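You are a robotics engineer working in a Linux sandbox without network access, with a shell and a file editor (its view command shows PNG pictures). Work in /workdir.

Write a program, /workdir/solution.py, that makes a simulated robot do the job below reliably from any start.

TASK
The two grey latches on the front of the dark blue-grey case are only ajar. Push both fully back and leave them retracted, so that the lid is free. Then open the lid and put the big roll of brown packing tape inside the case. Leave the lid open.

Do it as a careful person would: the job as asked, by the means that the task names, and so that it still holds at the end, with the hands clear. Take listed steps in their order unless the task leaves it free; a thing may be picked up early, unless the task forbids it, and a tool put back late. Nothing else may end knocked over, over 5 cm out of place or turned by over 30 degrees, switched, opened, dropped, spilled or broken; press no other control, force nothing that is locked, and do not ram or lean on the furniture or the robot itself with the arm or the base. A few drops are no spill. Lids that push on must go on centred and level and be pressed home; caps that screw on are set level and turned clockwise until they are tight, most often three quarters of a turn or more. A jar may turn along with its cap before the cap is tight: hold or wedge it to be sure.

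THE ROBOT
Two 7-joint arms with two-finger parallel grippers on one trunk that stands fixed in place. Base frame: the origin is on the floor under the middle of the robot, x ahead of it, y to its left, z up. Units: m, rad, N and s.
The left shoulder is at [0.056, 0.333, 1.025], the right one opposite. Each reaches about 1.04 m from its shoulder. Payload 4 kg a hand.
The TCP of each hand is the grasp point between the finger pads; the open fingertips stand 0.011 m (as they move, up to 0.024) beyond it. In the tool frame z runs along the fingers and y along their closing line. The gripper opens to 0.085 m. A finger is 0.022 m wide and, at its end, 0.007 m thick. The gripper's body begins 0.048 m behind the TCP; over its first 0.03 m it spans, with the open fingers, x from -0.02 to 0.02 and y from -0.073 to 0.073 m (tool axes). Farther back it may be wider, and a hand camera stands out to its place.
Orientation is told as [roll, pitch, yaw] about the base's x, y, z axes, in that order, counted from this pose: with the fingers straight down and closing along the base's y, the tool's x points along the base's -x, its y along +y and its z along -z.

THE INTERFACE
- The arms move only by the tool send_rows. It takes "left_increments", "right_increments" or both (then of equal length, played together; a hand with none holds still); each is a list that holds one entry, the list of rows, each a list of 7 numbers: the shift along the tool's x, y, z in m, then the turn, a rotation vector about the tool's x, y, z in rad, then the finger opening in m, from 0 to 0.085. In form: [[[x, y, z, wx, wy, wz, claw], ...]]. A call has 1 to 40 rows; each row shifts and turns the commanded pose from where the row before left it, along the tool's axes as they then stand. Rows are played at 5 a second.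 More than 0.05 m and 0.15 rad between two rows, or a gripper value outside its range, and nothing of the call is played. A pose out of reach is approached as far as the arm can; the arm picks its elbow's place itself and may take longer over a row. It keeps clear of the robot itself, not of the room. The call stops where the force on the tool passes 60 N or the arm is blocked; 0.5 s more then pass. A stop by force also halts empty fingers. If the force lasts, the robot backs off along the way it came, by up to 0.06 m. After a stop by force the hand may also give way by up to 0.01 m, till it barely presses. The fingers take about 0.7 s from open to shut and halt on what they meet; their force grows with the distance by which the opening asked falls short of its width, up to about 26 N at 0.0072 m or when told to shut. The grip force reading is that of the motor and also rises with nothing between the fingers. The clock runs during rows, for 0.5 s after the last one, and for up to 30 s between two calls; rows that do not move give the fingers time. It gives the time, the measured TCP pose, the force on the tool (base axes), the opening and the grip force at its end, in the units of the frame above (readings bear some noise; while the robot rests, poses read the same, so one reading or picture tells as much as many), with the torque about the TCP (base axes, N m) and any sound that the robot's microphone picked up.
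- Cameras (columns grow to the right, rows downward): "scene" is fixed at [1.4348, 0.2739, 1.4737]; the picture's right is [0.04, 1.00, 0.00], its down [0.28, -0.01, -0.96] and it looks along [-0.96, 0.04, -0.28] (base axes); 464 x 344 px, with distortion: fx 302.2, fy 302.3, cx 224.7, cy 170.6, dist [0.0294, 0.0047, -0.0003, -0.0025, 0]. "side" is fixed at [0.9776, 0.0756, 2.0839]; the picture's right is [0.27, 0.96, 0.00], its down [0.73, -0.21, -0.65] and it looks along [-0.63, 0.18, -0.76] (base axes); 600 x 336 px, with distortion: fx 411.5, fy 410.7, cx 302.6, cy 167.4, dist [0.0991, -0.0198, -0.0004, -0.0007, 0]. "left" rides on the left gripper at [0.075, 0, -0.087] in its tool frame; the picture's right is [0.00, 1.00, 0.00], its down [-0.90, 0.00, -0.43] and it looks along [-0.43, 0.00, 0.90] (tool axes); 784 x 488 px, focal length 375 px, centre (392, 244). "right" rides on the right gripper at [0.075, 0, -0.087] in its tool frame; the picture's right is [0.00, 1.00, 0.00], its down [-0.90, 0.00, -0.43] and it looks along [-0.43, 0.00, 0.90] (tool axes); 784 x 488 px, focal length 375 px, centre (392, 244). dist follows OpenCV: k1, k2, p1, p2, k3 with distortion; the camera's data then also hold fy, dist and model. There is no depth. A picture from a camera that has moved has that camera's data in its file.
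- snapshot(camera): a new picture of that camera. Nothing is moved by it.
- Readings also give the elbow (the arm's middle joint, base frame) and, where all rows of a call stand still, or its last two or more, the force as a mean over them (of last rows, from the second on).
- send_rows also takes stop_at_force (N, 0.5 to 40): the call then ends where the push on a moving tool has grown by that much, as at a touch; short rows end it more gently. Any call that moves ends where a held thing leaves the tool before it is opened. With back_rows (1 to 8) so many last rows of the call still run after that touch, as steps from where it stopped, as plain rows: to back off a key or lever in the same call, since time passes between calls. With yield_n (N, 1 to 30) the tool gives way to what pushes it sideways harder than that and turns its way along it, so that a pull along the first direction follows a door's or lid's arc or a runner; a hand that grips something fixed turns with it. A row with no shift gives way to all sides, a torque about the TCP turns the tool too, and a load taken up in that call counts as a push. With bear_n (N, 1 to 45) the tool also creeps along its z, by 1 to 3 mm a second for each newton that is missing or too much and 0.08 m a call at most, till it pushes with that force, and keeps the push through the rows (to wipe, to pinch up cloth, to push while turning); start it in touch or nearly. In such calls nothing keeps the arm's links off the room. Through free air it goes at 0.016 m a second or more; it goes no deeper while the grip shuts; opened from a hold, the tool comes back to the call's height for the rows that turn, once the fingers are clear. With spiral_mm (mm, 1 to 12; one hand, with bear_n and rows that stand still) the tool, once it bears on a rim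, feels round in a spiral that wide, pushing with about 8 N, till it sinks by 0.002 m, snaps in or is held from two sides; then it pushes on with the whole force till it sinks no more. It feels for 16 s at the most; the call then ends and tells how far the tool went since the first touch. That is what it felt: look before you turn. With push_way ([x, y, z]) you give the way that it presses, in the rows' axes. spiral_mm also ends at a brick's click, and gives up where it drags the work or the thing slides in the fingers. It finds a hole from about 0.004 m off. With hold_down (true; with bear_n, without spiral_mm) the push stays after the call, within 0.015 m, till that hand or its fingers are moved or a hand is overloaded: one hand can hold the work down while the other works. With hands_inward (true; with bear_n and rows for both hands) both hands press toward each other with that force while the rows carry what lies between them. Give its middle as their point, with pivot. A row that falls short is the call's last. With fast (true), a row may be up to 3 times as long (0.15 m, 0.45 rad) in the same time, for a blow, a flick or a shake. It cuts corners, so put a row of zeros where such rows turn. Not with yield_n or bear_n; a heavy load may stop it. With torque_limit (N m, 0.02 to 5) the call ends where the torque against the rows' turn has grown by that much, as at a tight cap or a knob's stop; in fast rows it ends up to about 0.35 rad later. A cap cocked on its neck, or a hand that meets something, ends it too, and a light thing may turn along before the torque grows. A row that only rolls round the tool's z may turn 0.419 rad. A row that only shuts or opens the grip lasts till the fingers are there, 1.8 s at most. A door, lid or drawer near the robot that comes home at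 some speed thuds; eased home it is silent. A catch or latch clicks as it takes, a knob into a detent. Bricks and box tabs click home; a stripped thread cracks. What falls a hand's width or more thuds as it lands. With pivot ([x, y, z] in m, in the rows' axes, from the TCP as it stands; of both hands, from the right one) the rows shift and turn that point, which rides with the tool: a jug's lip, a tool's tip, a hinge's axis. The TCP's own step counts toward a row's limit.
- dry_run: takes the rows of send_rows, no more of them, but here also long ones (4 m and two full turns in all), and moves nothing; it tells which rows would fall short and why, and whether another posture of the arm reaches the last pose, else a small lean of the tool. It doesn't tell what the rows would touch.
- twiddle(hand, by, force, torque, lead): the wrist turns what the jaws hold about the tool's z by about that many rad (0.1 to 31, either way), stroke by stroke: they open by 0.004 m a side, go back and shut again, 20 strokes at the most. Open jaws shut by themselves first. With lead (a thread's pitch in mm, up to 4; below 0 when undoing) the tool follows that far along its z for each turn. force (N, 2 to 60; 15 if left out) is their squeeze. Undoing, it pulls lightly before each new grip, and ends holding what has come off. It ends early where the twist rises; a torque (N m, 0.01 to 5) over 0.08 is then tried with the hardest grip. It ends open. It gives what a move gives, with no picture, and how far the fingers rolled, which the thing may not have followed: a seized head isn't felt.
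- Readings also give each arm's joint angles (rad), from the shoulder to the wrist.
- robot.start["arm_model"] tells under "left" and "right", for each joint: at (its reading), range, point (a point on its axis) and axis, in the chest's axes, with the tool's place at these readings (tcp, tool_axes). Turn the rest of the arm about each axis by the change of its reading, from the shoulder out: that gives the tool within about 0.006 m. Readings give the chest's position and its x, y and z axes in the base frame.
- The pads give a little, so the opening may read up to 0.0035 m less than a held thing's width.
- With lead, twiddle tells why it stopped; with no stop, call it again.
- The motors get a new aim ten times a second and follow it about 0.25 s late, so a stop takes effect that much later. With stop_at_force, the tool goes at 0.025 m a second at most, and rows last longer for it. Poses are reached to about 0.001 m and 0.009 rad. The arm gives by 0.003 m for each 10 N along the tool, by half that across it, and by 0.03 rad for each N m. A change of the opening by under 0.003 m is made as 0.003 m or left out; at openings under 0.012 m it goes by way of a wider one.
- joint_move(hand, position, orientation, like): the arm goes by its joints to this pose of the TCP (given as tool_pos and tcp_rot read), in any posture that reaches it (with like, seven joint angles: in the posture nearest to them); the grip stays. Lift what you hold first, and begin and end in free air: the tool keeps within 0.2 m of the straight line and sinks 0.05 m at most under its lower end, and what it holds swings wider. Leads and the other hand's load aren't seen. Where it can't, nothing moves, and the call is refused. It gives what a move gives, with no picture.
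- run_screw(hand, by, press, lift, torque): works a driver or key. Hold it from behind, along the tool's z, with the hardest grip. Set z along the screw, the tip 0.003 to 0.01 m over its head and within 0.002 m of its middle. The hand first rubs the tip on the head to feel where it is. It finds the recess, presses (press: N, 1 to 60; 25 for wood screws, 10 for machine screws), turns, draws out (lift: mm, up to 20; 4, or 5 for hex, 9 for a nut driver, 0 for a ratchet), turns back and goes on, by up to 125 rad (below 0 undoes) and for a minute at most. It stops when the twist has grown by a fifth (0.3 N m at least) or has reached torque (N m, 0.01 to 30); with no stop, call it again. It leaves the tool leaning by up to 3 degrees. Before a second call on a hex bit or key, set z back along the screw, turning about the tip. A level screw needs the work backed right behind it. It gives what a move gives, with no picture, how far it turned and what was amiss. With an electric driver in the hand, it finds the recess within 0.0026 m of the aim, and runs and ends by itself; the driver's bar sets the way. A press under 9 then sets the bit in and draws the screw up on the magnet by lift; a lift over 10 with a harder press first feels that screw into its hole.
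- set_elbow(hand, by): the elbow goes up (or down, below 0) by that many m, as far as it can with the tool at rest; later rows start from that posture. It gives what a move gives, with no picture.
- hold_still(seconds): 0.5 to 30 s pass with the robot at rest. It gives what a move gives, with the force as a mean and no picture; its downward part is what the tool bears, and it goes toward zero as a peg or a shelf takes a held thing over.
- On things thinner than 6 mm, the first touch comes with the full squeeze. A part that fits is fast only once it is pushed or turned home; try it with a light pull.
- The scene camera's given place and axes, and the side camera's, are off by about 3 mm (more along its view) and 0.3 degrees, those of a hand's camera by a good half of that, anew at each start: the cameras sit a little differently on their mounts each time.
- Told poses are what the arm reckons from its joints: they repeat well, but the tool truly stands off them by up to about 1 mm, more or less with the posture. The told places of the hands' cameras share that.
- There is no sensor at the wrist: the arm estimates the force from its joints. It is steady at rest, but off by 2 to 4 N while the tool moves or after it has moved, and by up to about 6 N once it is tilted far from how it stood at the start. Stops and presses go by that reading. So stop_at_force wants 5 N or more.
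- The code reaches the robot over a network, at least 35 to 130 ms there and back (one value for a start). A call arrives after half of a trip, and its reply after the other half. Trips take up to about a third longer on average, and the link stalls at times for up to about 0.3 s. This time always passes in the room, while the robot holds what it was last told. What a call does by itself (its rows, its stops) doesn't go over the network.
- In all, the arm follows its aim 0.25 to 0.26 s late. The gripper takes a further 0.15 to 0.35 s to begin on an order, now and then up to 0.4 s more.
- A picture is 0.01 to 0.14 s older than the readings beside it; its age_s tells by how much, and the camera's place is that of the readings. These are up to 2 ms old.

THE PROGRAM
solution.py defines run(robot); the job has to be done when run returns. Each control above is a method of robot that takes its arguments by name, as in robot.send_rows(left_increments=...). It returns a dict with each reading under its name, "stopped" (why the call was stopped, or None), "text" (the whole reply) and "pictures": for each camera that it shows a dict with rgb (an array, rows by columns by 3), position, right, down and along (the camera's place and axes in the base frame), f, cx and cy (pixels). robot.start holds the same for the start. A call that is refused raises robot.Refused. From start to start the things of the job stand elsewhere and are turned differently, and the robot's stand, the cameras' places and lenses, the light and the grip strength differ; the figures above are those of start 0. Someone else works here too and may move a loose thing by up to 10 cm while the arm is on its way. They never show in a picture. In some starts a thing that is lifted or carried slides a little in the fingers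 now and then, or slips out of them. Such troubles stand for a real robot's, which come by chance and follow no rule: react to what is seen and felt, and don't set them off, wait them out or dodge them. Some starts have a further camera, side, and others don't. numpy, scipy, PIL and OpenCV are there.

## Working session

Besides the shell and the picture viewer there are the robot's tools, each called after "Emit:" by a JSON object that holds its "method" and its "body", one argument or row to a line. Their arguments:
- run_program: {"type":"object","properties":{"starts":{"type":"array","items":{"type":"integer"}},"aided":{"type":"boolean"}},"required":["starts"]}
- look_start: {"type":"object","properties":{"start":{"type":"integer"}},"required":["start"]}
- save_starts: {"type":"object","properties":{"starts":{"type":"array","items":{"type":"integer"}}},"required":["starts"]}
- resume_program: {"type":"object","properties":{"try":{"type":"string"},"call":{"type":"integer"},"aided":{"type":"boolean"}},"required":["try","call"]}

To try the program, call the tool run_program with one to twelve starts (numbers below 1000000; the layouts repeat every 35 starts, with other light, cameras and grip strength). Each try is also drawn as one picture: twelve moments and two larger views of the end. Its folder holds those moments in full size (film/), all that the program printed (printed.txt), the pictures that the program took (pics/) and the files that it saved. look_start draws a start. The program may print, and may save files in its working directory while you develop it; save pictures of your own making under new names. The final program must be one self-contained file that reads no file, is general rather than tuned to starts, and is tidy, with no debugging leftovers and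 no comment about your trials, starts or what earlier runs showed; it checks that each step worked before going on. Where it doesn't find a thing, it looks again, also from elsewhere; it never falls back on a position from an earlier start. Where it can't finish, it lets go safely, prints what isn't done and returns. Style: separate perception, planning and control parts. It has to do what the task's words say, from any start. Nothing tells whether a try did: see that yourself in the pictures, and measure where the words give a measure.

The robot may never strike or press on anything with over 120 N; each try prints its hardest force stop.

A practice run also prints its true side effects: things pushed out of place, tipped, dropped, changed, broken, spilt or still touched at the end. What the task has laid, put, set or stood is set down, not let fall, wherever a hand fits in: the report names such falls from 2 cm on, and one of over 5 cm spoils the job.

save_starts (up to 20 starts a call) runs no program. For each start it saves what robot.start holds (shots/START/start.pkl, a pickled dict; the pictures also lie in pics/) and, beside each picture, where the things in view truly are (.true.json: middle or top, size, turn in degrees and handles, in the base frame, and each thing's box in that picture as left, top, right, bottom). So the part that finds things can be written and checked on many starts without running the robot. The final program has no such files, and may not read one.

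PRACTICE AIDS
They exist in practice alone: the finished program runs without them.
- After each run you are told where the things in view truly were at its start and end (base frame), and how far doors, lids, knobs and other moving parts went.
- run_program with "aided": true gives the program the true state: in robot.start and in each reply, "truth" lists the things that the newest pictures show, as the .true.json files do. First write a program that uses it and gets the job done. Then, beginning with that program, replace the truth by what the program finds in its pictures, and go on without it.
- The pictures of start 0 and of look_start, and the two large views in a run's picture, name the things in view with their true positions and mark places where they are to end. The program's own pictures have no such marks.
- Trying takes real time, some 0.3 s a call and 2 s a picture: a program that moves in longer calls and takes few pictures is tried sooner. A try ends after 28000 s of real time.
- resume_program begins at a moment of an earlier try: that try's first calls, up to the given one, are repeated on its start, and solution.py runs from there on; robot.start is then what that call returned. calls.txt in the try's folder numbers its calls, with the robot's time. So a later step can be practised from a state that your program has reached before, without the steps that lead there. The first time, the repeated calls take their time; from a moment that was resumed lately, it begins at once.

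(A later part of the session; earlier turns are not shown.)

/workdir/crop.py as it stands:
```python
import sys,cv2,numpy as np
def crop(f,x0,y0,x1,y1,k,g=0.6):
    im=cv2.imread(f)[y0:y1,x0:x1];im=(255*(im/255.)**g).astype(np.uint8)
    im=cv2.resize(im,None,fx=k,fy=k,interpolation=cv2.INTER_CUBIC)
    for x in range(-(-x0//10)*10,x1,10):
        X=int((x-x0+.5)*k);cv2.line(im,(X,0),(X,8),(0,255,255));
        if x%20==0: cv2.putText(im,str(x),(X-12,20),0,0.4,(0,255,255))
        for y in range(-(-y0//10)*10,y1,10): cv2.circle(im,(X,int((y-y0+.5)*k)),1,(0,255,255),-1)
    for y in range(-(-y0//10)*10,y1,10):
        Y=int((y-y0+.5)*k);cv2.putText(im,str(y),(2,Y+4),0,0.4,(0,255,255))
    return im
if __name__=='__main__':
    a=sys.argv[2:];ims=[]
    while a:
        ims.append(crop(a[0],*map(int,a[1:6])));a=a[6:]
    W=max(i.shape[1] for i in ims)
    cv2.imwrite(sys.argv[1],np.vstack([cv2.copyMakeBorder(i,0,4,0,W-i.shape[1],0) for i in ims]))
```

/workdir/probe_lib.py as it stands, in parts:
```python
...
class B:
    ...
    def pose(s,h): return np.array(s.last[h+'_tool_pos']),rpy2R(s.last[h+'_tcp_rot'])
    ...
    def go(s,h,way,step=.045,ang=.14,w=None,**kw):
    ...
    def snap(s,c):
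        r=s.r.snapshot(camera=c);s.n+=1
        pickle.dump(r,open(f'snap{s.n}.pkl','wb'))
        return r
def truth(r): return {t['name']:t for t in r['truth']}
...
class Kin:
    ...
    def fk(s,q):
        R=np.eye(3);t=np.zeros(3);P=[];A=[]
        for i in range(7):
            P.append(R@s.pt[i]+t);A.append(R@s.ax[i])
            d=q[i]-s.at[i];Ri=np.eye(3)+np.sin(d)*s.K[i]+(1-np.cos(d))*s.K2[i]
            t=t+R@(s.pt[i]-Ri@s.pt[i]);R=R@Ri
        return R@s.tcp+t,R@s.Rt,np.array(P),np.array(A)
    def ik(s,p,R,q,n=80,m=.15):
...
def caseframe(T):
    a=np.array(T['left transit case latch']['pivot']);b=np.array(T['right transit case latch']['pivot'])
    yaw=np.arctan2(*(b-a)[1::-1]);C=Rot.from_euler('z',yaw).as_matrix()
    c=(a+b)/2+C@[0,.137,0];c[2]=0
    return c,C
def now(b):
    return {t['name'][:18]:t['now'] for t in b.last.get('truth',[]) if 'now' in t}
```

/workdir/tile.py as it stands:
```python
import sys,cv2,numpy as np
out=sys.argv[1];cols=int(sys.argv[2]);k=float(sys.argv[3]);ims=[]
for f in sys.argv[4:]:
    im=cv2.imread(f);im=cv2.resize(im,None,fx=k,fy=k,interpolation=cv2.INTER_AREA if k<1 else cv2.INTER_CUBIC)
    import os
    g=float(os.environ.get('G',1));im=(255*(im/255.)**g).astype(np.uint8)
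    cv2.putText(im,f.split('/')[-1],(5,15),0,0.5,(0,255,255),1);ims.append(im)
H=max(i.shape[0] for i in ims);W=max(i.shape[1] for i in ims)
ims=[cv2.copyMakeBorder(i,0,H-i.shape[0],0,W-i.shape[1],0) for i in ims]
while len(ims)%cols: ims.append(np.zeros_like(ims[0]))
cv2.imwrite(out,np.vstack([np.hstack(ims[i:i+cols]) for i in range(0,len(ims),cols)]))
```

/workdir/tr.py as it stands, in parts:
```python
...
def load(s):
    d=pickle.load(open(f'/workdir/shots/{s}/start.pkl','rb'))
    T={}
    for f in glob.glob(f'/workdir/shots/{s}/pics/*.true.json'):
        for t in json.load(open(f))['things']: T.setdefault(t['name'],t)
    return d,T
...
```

Emit:
{"method": "resume_program", "body": {
  "try": "006_start25",
  "call": 30,
  "aided": true
}}

```text
start 25: the program ran to its end; ended at 64 s after 17 calls; force stops 0; side effects: none; picture: runs/007_start25/film.png
truly, at the start (base frame, m): left transit case latch middle [0.518, -0.324, 1.035], turned to 25.0 degrees (shut 0.0, open 80.0); right transit case latch middle [0.702, -0.508, 1.035], turned to 25.0 degrees (shut 0.0, open 80.0); transit case lid middle [0.717, -0.308, 1.102], turned to -0.0 degrees (shut 0.0, open 105.0); packing tape roll middle [0.398, -0.366, 0.824], turned 106.0 degrees; transit case middle [0.712, -0.313, 0.925], turned -45.0 degrees
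truly, at the end (base frame, m): left transit case latch middle [0.518, -0.325, 1.016], turned to 80.0 degrees (shut 0.0, open 80.0); right transit case latch middle [0.703, -0.508, 1.016], turned to 80.0 degrees (shut 0.0, open 80.0); transit case lid middle [0.72, -0.306, 1.102], turned to -0.0 degrees (shut 0.0, open 105.0); packing tape roll middle [0.398, -0.366, 0.824], turned 106.0 degrees; transit case middle [0.716, -0.311, 0.925], turned -45.0 degrees
truly, parts that move: left transit case latch turns from 0 (shut) to 80 (open) degrees: 25 at the start, 25 to 80 on the way, 80 at the end; right transit case latch turns from 0 (shut) to 80 (open) degrees: 25 at the start, 25 to 80 on the way, 80 at the end; transit case lid turns from 0 (shut) to 105 (open) degrees: -0 at the start, -0 to 19.1 on the way, -0 at the end
0.0004] 0.01 F [-8.3, -6.9, 1.7] w 0.0128 stop None []
['right_joint angles: [1.861, -0.901, 2.417, 1.871, -1.295, 1.1, 0.993]', 'right_elbow: [0.169, -0.639, 1.289]']
right t 51.5 err [-0.0018 -0.0036  0.0007] 0.009 F [-6.4, -4.2, 5.6] w 0.0048 stop None []
right t 52.6 err [-0.0018 -0.0038 -0.0036] 0.009 F [-8.7, -4.3, -6.1] w 0.0048 stop None []
    2 {'left transit case ': 80.0, 'right transit case': 80.0, 'transit case lid': 1.0} [ -1.6  -1.7 -11.7]
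right t 53.5 err [-0.0016 -0.0036 -0.0029] 0.008 F [-6.6, -2.6, -4.4] w 0.0048 stop None []
    5 {'left transit case ': 80.0, 'right transit case': 80.0, 'transit case lid': 4.1} [ -1.3   1.  -10. ]
right t 54.7 err [-0.0021 -0.0041 -0.0024] 0.009 F [-7.2, -2.7, -4.6] w 0.0048 stop None []
    10 {'left transit case ': 80.0, 'right transit case': 80.0, 'transit case lid': 9.1} [ -1.6   0.5 -10.2]
right t 55.9 err [-0.0021 -0.004  -0.0018] 0.009 F [-7.6, -5.7, -4.4] w 0.0048 stop None []
    15 {'left transit case ': 80.0, 'right transit case': 80.0, 'transit case lid': 14.0} [  0.2  -1.9 -10. ]
right t 57.1 err [-0.002  -0.0041 -0.0012] 0.006 F [-8.4, -5.6, -2.1] w 0.0048 stop None []
    20 {'left transit case ': 80.0, 'right transit case': 80.0, 'transit case lid': 19.1} [-0.4 -2.4 -7.7]
['right_joint angles: [1.951, -0.494, 2.457, 1.641, -1.038, 1.098, 0.33]', 'right_elbow: [0.149, -0.5061, 1.397]']
right t 59.3 err [-0.0026 -0.0045 -0.0046] 0.009 F [0.0, 0.0, -5.1] w 0.0304 stop None []
{'left transit case ': 80.0, 'right transit case': 80.0, 'transit case lid': 15.8}
['heard: thud']
right t 60.4 err [-0.0002  0.0005  0.0002] 0.009 F [-0.1, 1.2, 0.4] w 0.03 stop None []
{'left transit case ': 80.0, 'right transit case': 80.0, 'transit case lid': -0.0}
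t: 64.0
left_tool_pos: [0.3737, 0.3358, 1.1291]
left_tcp_rot: [0.0, 0.0, 0.0]
left_ft_force: [-1.6, 0.1, -1.4]
left_mean force: [-1.54, 0.13, -1.35]
left_moment: [-0.02, -0.37, -0.01]
left_width: 0.0852
left_grasp_force: 0.1
left_joint angles: [1.941, -0.623, 1.131, 1.62, 0.571, 1.782, 2.379]
left_elbow: [0.1561, 0.551, 1.3702]
right_tool_pos: [0.5861, -0.4389, 1.1781]
right_tcp_rot: [-1.214, 0.0, 2.356]
right_ft_force: [-0.3, 0.9, 0.2]
right_mean force: [-0.12, 0.94, 0.2]
right_moment: [-0.24, 0.2, -0.19]
right_width: 0.03
right_grasp_force: 0.0
right_joint angles: [1.848, -0.463, 2.445, 1.614, -1.007, 1.21, 0.298]
right_elbow: [0.1261, -0.502, 1.403]
chest position: [-0.0001, 0.0, 1.0248]
chest axes: [[1.0, 0.0, 0.0], [0.0, 1.0, 0.0], [0.0, 0.0, 1.0]]
```

```bash
cd /workdir; head -12 runs/007_start25/printed.txt; G=0.7 python3 tile.py v/a.png 2 0.9 $(ls runs/007_start25/pics/*right.png | tail -n 5) $(ls runs/006_start25/pics/*right.png | tail -n 3)
```

```text
dict_keys(['stopped', 'text', 't', 'left_tool_pos', 'left_tcp_rot', 'left_ft_force', 'left_moment', 'left_width', 'left_grasp_force', 'left_joint angles', 'left_elbow', 'right_tool_pos', 'right_tcp_rot', 'right_ft_force', 'right_moment', 'right_width', 'right_grasp_force', 'right_joint angles', 'right_elbow', 'chest position', 'chest axes', 'taken', 'truth', 'pictures', 'arm_model'])
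like [ 1.75 -0.67  2.46  1.79 -1.25  1.33  0.72]
jm t 47.5 [1.71, -0.688, 2.384, 1.789, -1.215, 1.279, 0.702] [0.5617, -0.4637, 1.1598] None []
right t 48.7 err [ 0.0001  0.0005 -0.0005] 0.003 F [-2.9, -0.5, 1.7] w 0.0128 stop None []
right t 50.3 err [-0.0022 -0.0043 -0.0004] 0.01 F [-8.3, -6.9, 1.7] w 0.0128 stop None []
['right_joint angles: [1.861, -0.901, 2.417, 1.871, -1.295, 1.1, 0.993]', 'right_elbow: [0.169, -0.639, 1.289]']
right t 51.5 err [-0.0018 -0.0036  0.0007] 0.009 F [-6.4, -4.2, 5.6] w 0.0048 stop None []
right t 52.6 err [-0.0018 -0.0038 -0.0036] 0.009 F [-8.7, -4.3, -6.1] w 0.0048 stop None []
    2 {'left transit case ': 80.0, 'right transit case': 80.0, 'transit case lid': 1.0} [ -1.6  -1.7 -11.7]
right t 53.5 err [-0.0016 -0.0036 -0.0029] 0.008 F [-6.6, -2.6, -4.4] w 0.0048 stop None []
    5 {'left transit case ': 80.0, 'right transit case': 80.0, 'transit case lid': 4.1} [ -1.3   1.  -10. ]
right t 54.7 err [-0.0021 -0.0041 -0.0024] 0.009 F [-7.2, -2.7, -4.6] w 0.0048 stop None []
```

View /workdir/v/a.png

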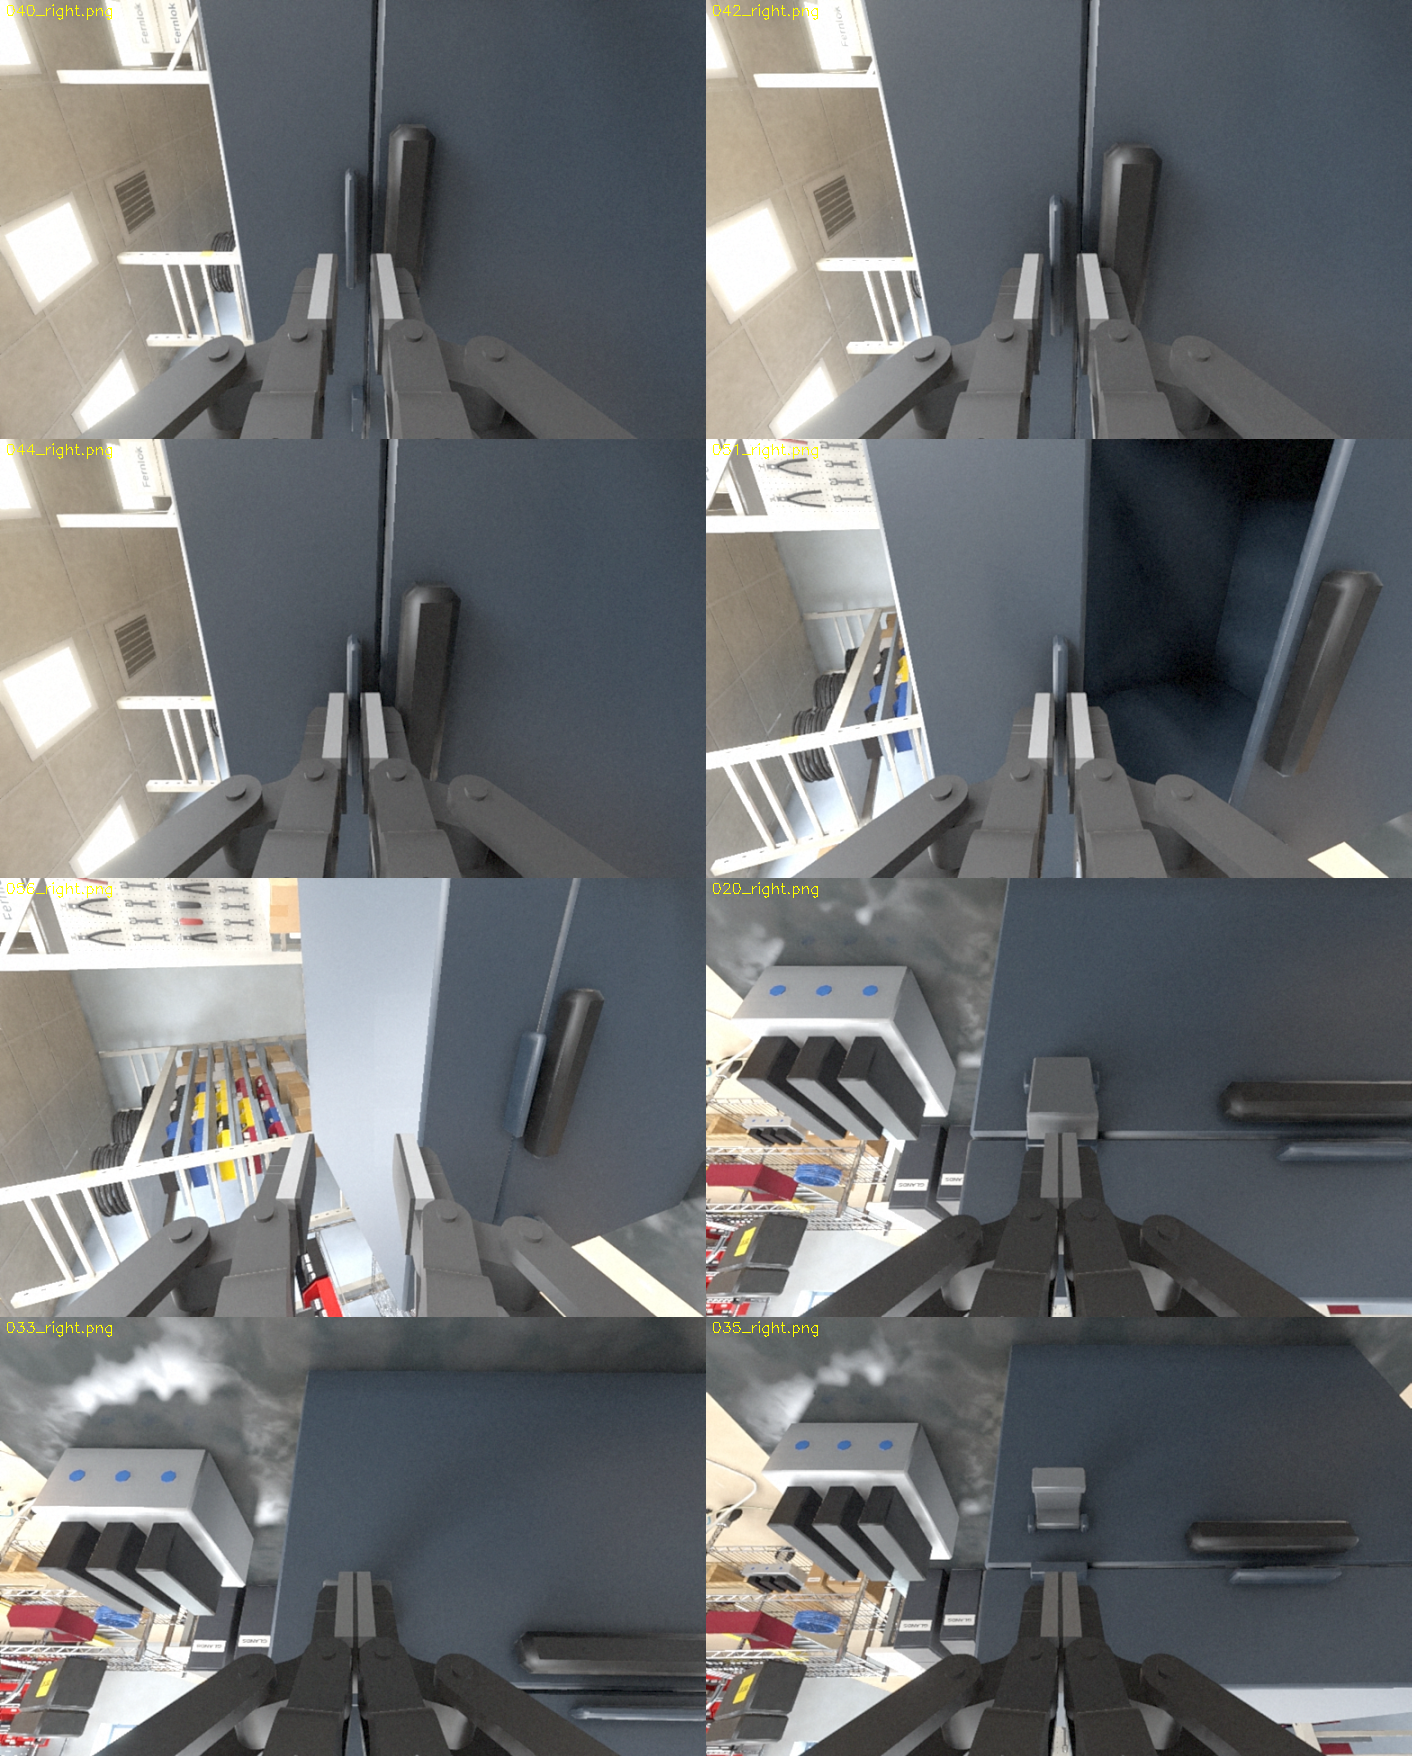

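```bash
cd /workdir; cat runs/007_start25/calls.txt | tail -18; cat > p1.py <<'E'
def run(robot):
    b=B(robot);b.w['right']=0
    c,C=caseframe(truth(robot.start))
    h='right'
    H=np.array([0,.136,1.05])
    Lf=lambda th:Rot.from_euler('x',-np.radians(th)).as_matrix()
    p,R=b.pose(h);th0=now(b)['transit case lid'];print(th0)
    p=H+Lf(th0).T@(C.T@(p-c)-H);Rc=Lf(th0).T@C.T@R;print(p,Rc)
    def lid(th,p,Rc):
        L=Lf(th)
        return c+C@(H+L@(np.array(p)-H)),C@L@Rc
    p=p+Rc[:,2]*.018
    def at(th,ph):
        Q=Rot.from_euler('z',-np.radians(ph)).as_matrix()@Rc
        return lid(th,p-Q[:,2]*.018,Q)
    th=20
    for t in (35,45,55,62,69,76,83):
        b.go(h,[at(a,(a-20)*0.5) for a in np.linspace(th,t,4)[1:]],step=.02,w=0);th=t;print('  held',t,now(b),b.last['right_joint angles'])
        b.go(h,[at(t,(t-20)*.5)],w=0.025)
        b.last=robot.hold_still(seconds=1.5);print('  loose',now(b),b.last['right_mean force'])
        b.go(h,[at(t,(t-20)*.5)],w=0.0)
        if t in(45,69): b.snap(h)
    b.go(h,[at(t,(t-20)*.5)],w=0.05)
    b.last=robot.hold_still(seconds=1.5);print('  loose',now(b),b.last['right_mean force'])
    b.snap(h);b.snap('side');b.snap('scene')
E
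cat probe_lib.py p1.py > solution.py
```

```text
30 38.7 s snapshot
31 47.5 s joint_move
32 48.7 s send_rows
33 48.8 s snapshot
34 50.3 s send_rows
35 50.4 s snapshot
36 51.5 s send_rows
37 51.6 s snapshot
38 52.6 s send_rows
39 53.5 s send_rows
40 54.7 s send_rows
41 55.9 s send_rows
42 57.1 s send_rows
43 57.1 s snapshot
44 59.3 s send_rows
45 60.4 s send_rows
46 64.0 s hold_still
47 64.0 s snapshot
```

Emit:
{"method": "resume_program", "body": {
  "try": "007_start25",
  "call": 43,
  "aided": true
}}

```text
start 25: the program ran to its end; ended at 101 s after 35 calls; force stops 0; side effects: transit case lid is still touched; picture: runs/008_start25/film.png
truly, at the start (base frame, m): left transit case latch middle [0.518, -0.324, 1.035], turned to 25.0 degrees (shut 0.0, open 80.0); right transit case latch middle [0.702, -0.508, 1.035], turned to 25.0 degrees (shut 0.0, open 80.0); transit case lid middle [0.717, -0.308, 1.102], turned to -0.0 degrees (shut 0.0, open 105.0); packing tape roll middle [0.398, -0.366, 0.824], turned 106.0 degrees; transit case middle [0.712, -0.313, 0.925], turned -45.0 degrees
truly, at the end (base frame, m): left transit case latch middle [0.519, -0.325, 1.016], turned to 80.0 degrees (shut 0.0, open 80.0); right transit case latch middle [0.703, -0.508, 1.016], turned to 80.0 degrees (shut 0.0, open 80.0); transit case lid middle [0.796, -0.23, 1.193], turned to 57.5 degrees (shut 0.0, open 105.0); packing tape roll middle [0.398, -0.366, 0.824], turned 106.0 degrees; transit case middle [0.716, -0.311, 0.925], turned -45.0 degrees
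truly, parts that move: left transit case latch turns from 0 (shut) to 80 (open) degrees: 25 at the start, 25 to 80 on the way, 80 at the end; right transit case latch turns from 0 (shut) to 80 (open) degrees: 25 at the start, 25 to 80 on the way, 80 at the end; transit case lid turns from 0 (shut) to 105 (open) degrees: -0 at the start, -0 to 62.2 on the way, 57.5 at the end
 1: joint 1 at its end (1 is at the shoulder); short by 0.019 m and 0.07 rad)']
right t 87.2 err [-0.0252 -0.0246 -0.0143] 0.152 F [-1.7, -0.8, 0.6] w 0.0048 stop None []
['right hand out of reach, approached as far as the arm can: row 1 (row 1: joint 1 at its end (1 is at the shoulder); short by 0.017 m and 0.07 rad)']
right t 88.0 err [-0.0496 -0.0507 -0.0237] 0.288 F [-1.7, -0.5, 0.7] w 0.0048 stop None []
  held 76 {'left transit case ': 80.0, 'right transit case': 80.0, 'transit case lid': 62.2} [3.068, -0.686, 2.382, 0.136, 0.637, 1.752, -0.944]
['right hand out of reach, approached as far as the arm can: row 1 (row 1: joint 1 at its end (1 is at the shoulder); short by 0.025 m and 0.087 rad)']
right t 89.3 err [-0.0497 -0.0511 -0.0239] 0.293 F [-0.3, -2.2, -0.7] w 0.0252 stop None []
  loose {'left transit case ': 80.0, 'right transit case': 80.0, 'transit case lid': 60.0} [-0.38, -2.38, -0.85]
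['right hand out of reach, approached as far as the arm can: row 1 (row 1: joint 1 at its end (1 is at the shoulder); short by 0.025 m and 0.105 rad)']
right t 92.6 err [-0.0492 -0.0505 -0.0237] 0.292 F [-3.1, -0.4, -1.1] w 0.0048 stop None []
['right hand out of reach, approached as far as the arm can: row 1 (row 1: joint 1 at its end (1 is at the shoulder); short by 0.017 m and 0.07 rad)']
right t 93.4 err [-0.0742 -0.0772 -0.0285] 0.428 F [-2.9, -0.3, -0.9] w 0.0048 stop None []
  held 83 {'left transit case ': 80.0, 'right transit case': 80.0, 'transit case lid': 62.2} [3.081, -0.698, 2.382, 0.101, 0.644, 1.768, -0.934]
['right hand out of reach, approached as far as the arm can: row 1 (row 1: joint 1 at its end (1 is at the shoulder); short by 0.028 m and 0.105 rad)']
right t 94.6 err [-0.0742 -0.0775 -0.0287] 0.428 F [-3.9, -1.1, -1.3] w 0.0252 stop None []
  loose {'left transit case ': 80.0, 'right transit case': 80.0, 'transit case lid': 60.1} [-3.81, -1.19, -1.43]
['right hand out of reach, approached as far as the arm can: row 1 (row 1: joint 1 at its end (1 is at the shoulder); short by 0.028 m and 0.105 rad)']
right t 97.9 err [-0.0743 -0.0774 -0.0286] 0.429 F [-1.2, -1.3, -0.7] w 0.0048 stop None []
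['right hand out of reach, approached as far as the arm can: row 1 (row 1: joint 1 at its end (1 is at the shoulder); short by 0.028 m and 0.105 rad)']
right t 99.2 err [-0.074  -0.0776 -0.0291] 0.425 F [0.5, 0.1, -1.1] w 0.05 stop None []
  loose {'left transit case ': 80.0, 'right transit case': 80.0, 'transit case lid': 57.5} [0.48, -0.09, -1.21]
```

```bash
cd /workdir; grep -v "^\['right_joint" runs/008_start25/printed.txt | cut -c1-220; G=0.7 python3 tile.py v/a.png 2 0.9 $(ls runs/008_start25/pics/*.png | tail -n 5)
```

```text
19.1
[ 3.66614080e-04 -1.67924306e-01  1.06095353e+00] [[ 0.99998416 -0.0019503   0.00528054]
 [-0.0053193  -0.02043183  0.9997771 ]
 [-0.00184197 -0.99978935 -0.02044188]]
right t 58.9 err [0.0005 0.001  0.0004] 0.008 F [-3.7, -3.6, -0.4] w 0.0048 stop None []
  held 35 {'left transit case ': 80.0, 'right transit case': 80.0, 'transit case lid': 35.4} [2.19, -0.309, 2.538, 1.36, -0.707, 1.082, -0.232]
right t 61.1 err [-0.0005 -0.0001 -0.0022] 0.008 F [-3.2, -0.1, -3.8] w 0.0256 stop None []
  loose {'left transit case ': 80.0, 'right transit case': 80.0, 'transit case lid': 32.7} [-3.22, 0.3, -3.77]
right t 64.5 err [-0.0006 -0.0004 -0.0013] 0.009 F [-3.7, -0.4, -0.1] w 0.0048 stop None []
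right t 65.7 err [0.0015 0.0023 0.0018] 0.003 F [-3.0, -2.7, -1.1] w 0.0048 stop None []
  held 45 {'left transit case ': 80.0, 'right transit case': 80.0, 'transit case lid': 45.9} [2.429, -0.326, 2.541, 1.084, -0.302, 1.152, -0.644]
right t 66.8 err [0.0019 0.0027 0.0015] 0.003 F [-4.4, -3.1, -0.2] w 0.0252 stop None []
  loose {'left transit case ': 80.0, 'right transit case': 80.0, 'transit case lid': 43.8} [-4.11, -2.88, -0.01]
right t 70.2 err [0.0019 0.0034 0.001 ] 0.007 F [-0.8, -4.4, 0.0] w 0.0048 stop None []
right t 71.5 err [0.0019 0.0037 0.0004] 0.006 F [1.0, -2.2, -2.8] w 0.0048 stop None []
  held 55 {'left transit case ': 80.0, 'right transit case': 80.0, 'transit case lid': 56.0} [2.735, -0.473, 2.477, 0.682, 0.183, 1.407, -0.949]
right t 72.6 err [0.0015 0.005  0.001 ] 0.006 F [-1.5, -1.1, -2.4] w 0.0252 stop None []
  loose {'left transit case ': 80.0, 'right transit case': 80.0, 'transit case lid': 54.1} [-1.82, -0.93, -2.14]
right t 76.0 err [0.0016 0.0046 0.0011] 0.006 F [-1.7, -1.8, -0.8] w 0.0048 stop None []
['right hand out of reach, approached as far as the arm can: row 3 (row 3: joint 1 at its end (1 is at the shoulder); short by 0.005 m and 0.017 rad)']
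right t 77.3 err [-0.0017  0.0012 -0.0012] 0.029 F [-3.0, 0.8, -1.2] w 0.0048 stop None []
  held 62 {'left transit case ': 80.0, 'right transit case': 80.0, 'transit case lid': 62.2} [3.061, -0.688, 2.374, 0.136, 0.628, 1.754, -0.942]
right t 78.5 err [-0.0014  0.0006 -0.0006] 0.017 F [-1.0, -1.1, -0.3] w 0.0252 stop None []
  loose {'left transit case ': 80.0, 'right transit case': 80.0, 'transit case lid': 60.2} [-0.88, -0.86, -0.47]
right t 81.9 err [-0.0016  0.0008 -0.0006] 0.019 F [-2.2, -1.9, 0.2] w 0.0048 stop None []
['right hand out of reach, approached as far as the arm can: row 1 (row 1: joint 1 at its end (1 is at the shoulder); short by 0.012 m and 0.052 rad)']
right t 82.7 err [-0.0251 -0.0243 -0.0143] 0.154 F [-2.4, -1.6, 0.3] w 0.0048 stop None []
  held 69 {'left transit case ': 80.0, 'right transit case': 80.0, 'transit case lid': 62.2} [3.068, -0.686, 2.382, 0.134, 0.637, 1.752, -0.946]
['right hand out of reach, approached as far as the arm can: row 1 (row 1: joint 1 at its end (1 is at the shoulder); short by 0.019 m and 0.07 rad)']
right t 83.9 err [-0.0251 -0.0247 -0.0145] 0.152 F [-0.9, 0.0, -0.3] w 0.0252 stop None []
  loose {'left transit case ': 80.0, 'right transit case': 80.0, 'transit case lid': 60.1} [-0.75, -0.22, -0.39]
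['right hand out of reach, approached as far as the arm can: row 1 (row 1: joint 1 at its end (1 is at the shoulder); short by 0.019 m and 0.07 rad)']
right t 87.2 err [-0.0252 -0.0246 -0.0143] 0.152 F [-1.7, -0.8, 0.6] w 0.0048 stop None []
['right hand out of reach, approached as far as the arm can: row 1 (row 1: joint 1 at its end (1 is at the shoulder); short by 0.017 m and 0.07 rad)']
right t 88.0 err [-0.0496 -0.0507 -0.0237] 0.288 F [-1.7, -0.5, 0.7] w 0.0048 stop None []
  held 76 {'left transit case ': 80.0, 'right transit case': 80.0, 'transit case lid': 62.2} [3.068, -0.686, 2.382, 0.136, 0.637, 1.752, -0.944]
['right hand out of reach, approached as far as the arm can: row 1 (row 1: joint 1 at its end (1 is at the shoulder); short by 0.025 m and 0.087 rad)']
right t 89.3 err [-0.0497 -0.0511 -0.0239] 0.293 F [-0.3, -2.2, -0.7] w 0.0252 stop None []
  loose {'left transit case ': 80.0, 'right transit case': 80.0, 'transit case lid': 60.0} [-0.38, -2.38, -0.85]
['right hand out of reach, approached as far as the arm can: row 1 (row 1: joint 1 at its end (1 is at the shoulder); short by 0.025 m and 0.105 rad)']
right t 92.6 err [-0.0492 -0.0505 -0.0237] 0.292 F [-3.1, -0.4, -1.1] w 0.0048 stop None []
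['right hand out of reach, approached as far as the arm can: row 1 (row 1: joint 1 at its end (1 is at the shoulder); short by 0.017 m and 0.07 rad)']
right t 93.4 err [-0.0742 -0.0772 -0.0285] 0.428 F [-2.9, -0.3, -0.9] w 0.0048 stop None []
  held 83 {'left transit case ': 80.0, 'right transit case': 80.0, 'transit case lid': 62.2} [3.081, -0.698, 2.382, 0.101, 0.644, 1.768, -0.934]
['right hand out of reach, approached as far as the arm can: row 1 (row 1: joint 1 at its end (1 is at the shoulder); short by 0.028 m and 0.105 rad)']
right t 94.6 err [-0.0742 -0.0775 -0.0287] 0.428 F [-3.9, -1.1, -1.3] w 0.0252 stop None []
  loose {'left transit case ': 80.0, 'right transit case': 80.0, 'transit case lid': 60.1} [-3.81, -1.19, -1.43]
['right hand out of reach, approached as far as the arm can: row 1 (row 1: joint 1 at its end (1 is at the shoulder); short by 0.028 m and 0.105 rad)']
right t 97.9 err [-0.0743 -0.0774 -0.0286] 0.429 F [-1.2, -1.3, -0.7] w 0.0048 stop None []
['right hand out of reach, approached as far as the arm can: row 1 (row 1: joint 1 at its end (1 is at the shoulder); short by 0.028 m and 0.105 rad)']
right t 99.2 err [-0.074  -0.0776 -0.0291] 0.425 F [0.5, 0.1, -1.1] w 0.05 stop None []
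  loose {'left transit case ': 80.0, 'right transit case': 80.0, 'transit case lid': 57.5} [0.48, -0.09, -1.21]
```

View /workdir/v/a.png

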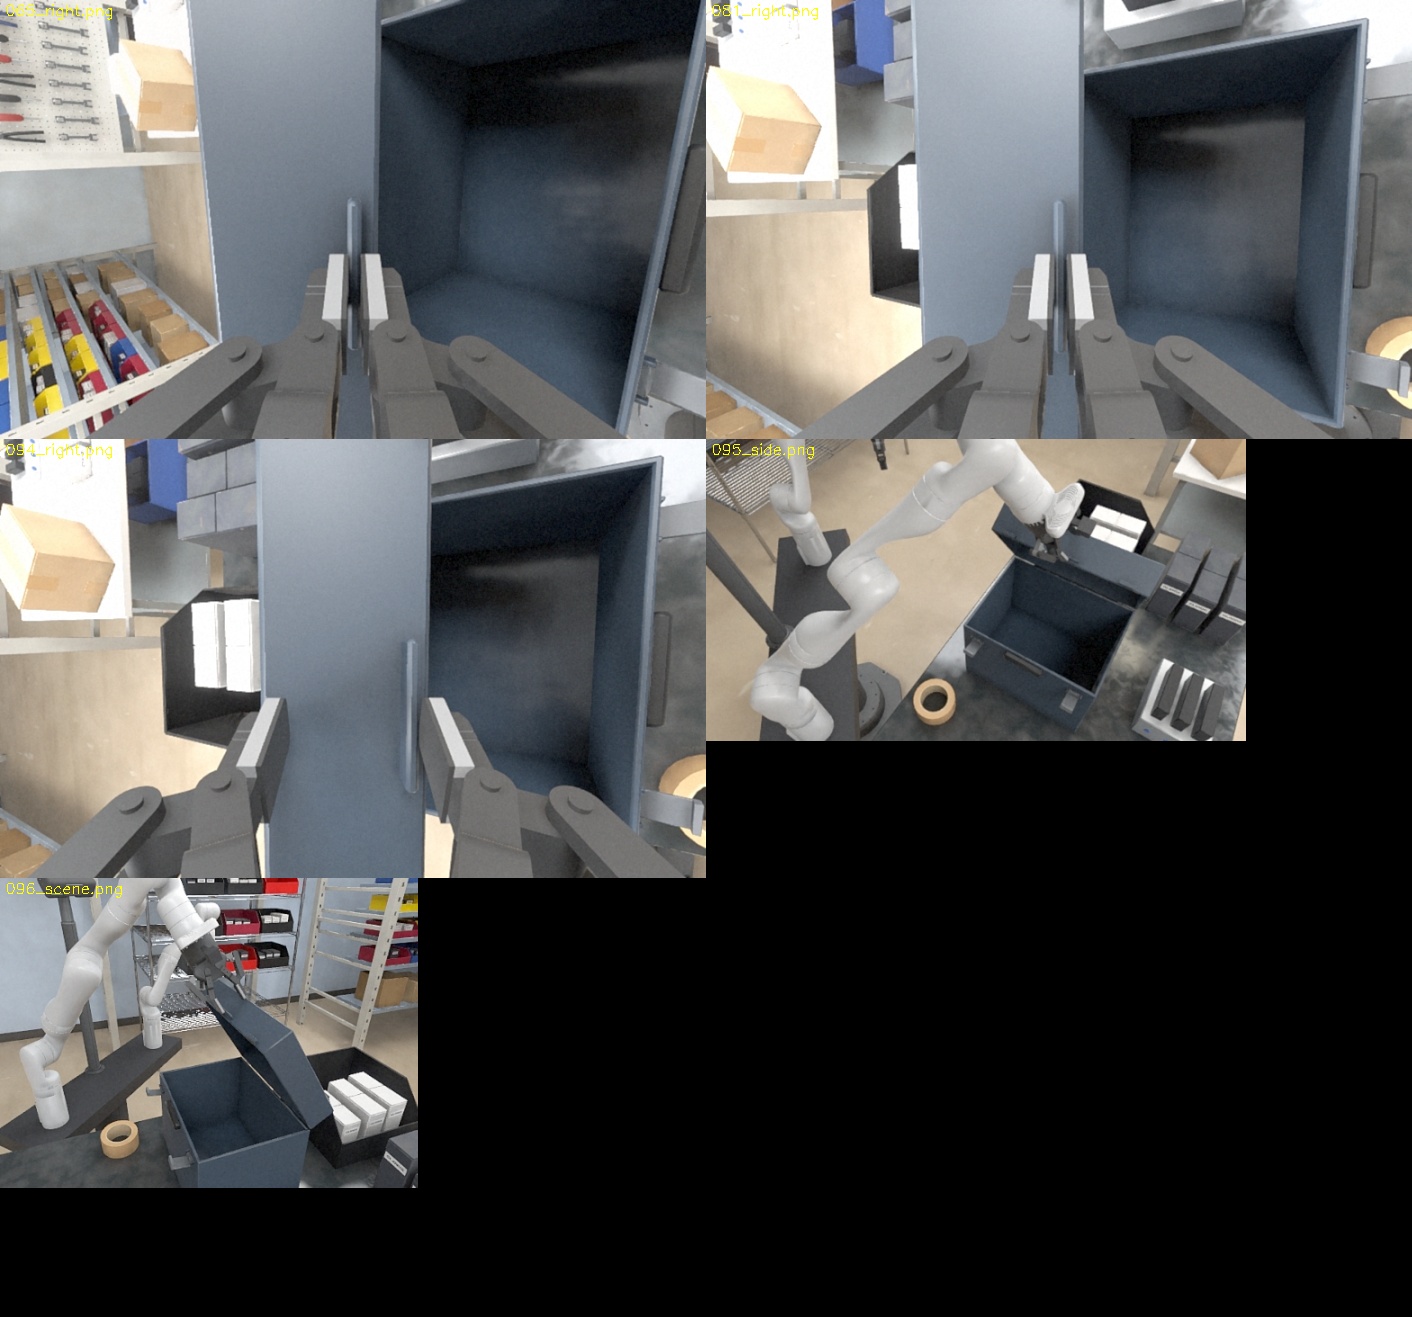

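```bash
cd /workdir; cat > t1.py <<'E'
from probe_lib import *
from scipy.spatial.transform import Slerp
k=Kin(pickle.load(open('shots/25/start.pkl','rb')),'right')
Q=np.array([[1.71, -0.688, 2.384, 1.789, -1.215, 1.279, 0.702],[1.861, -0.901, 2.417, 1.871, -1.295, 1.1, 0.993],[1.951,-0.494,2.457,1.641,-1.038,1.098,0.33],[2.19,-0.309,2.538,1.36,-0.707,1.082,-0.232],[2.429,-0.326,2.541,1.084,-0.302,1.152,-0.644],[2.735,-0.473,2.477,0.682,0.183,1.407,-0.949],[3.061,-0.688,2.374,0.136,0.628,1.754,-0.942]])
q=Q[0]
for a,b in zip(Q,Q[1:]):
    p0,R0_=k.fk(a)[:2];p1,R1=k.fk(b)[:2];S=Slerp([0,1],Rot.from_matrix([R0_,R1]))
    q=a
    for t in np.linspace(0,1,20)[1:]: q=k.ik(p0+(p1-p0)*t,S(t).as_matrix(),q,n=300,m=-1)
    print((q-b).round(2),k.fk(q)[2][3].round(3),k.fk(b)[2][3].round(3))
print(k.fk(np.zeros(7))[2].round(4),k.fk(np.zeros(7))[3].round(3),k.fk(np.zeros(7))[:2])
k=Kin(pickle.load(open('shots/25/start.pkl','rb')),'left')
print(k.fk(np.zeros(7))[2].round(4),k.fk(np.zeros(7))[3].round(3),k.fk(np.zeros(7))[:2])
E
python3 t1.py; python3 crop.py v/a.png shots/8/pics/000_scene.png 30 0 330 260 3 shots/7/pics/000_scene.png 0 30 330 290 3
```

```text
[-0. -0. -0. -0.  0. -0. -0.] [ 0.169 -0.639  1.289] [ 0.169 -0.639  1.289]
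[ 0.01  0.01  0.02  0.   -0.01  0.01  0.01] [ 0.149 -0.503  1.398] [ 0.148 -0.506  1.397]
[ 0.01  0.    0.01  0.   -0.01  0.    0.  ] [ 0.146 -0.42   1.427] [ 0.146 -0.421  1.427]
[ 0.04  0.01  0.08  0.   -0.04  0.01  0.03] [ 0.171 -0.396  1.426] [ 0.17  -0.403  1.425]
[ 0.06  0.02  0.17 -0.   -0.12 -0.    0.05] [ 0.237 -0.375  1.404] [ 0.239 -0.389  1.401]
[ 0.    0.02  0.22  0.02 -0.22 -0.02  0.01] [ 0.319 -0.333  1.357] [ 0.324 -0.335  1.353]
[[ 0.0599 -0.33    0.8964]
 [ 0.0599 -0.3354  1.0248]
 [ 0.0599 -0.3418  1.2353]
 [ 0.0598 -0.3354  1.4456]
 [ 0.0598 -0.329   1.654 ]
 [ 0.0598 -0.3288  1.7599]
 [ 0.0597 -0.3287  1.9274]] [[ 0.  0.  1.]
 [-0.  1.  0.]
 [ 0.  0. -1.]
 [ 0.  1.  0.]
 [ 0.  0. -1.]
 [-0.  1. -0.]
 [ 0.  0. -1.]] (array([ 0.059624 , -0.32872  ,  2.0694388]), array([[-9.99999996e-01,  5.70627640e-05, -6.61749007e-05],
       [-5.70612597e-05, -9.99999998e-01, -2.27341710e-05],
       [-6.61761979e-05, -2.27303949e-05,  9.99999998e-01]]))
[[0.0599 0.33   0.8964]
 [0.0599 0.3353 1.0248]
 [0.0599 0.3418 1.2352]
 [0.0599 0.3354 1.4455]
 [0.0599 0.329  1.654 ]
 [0.0599 0.3289 1.7599]
 [0.0599 0.3287 1.9273]] [[ 0.  0. -1.]
 [-0.  1.  0.]
 [ 0.  0.  1.]
 [ 0.  1. -0.]
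 [ 0.  0.  1.]
 [-0.  1. -0.]
 [ 0.  0.  1.]] (array([0.05988523, 0.32879557, 2.06937829]), array([[-9.99999998e-01,  5.67554629e-05,  4.85539353e-06],
       [-5.67548584e-05, -9.99999991e-01,  1.24413589e-04],
       [ 4.86245463e-06,  1.24413313e-04,  9.99999992e-01]]))
```

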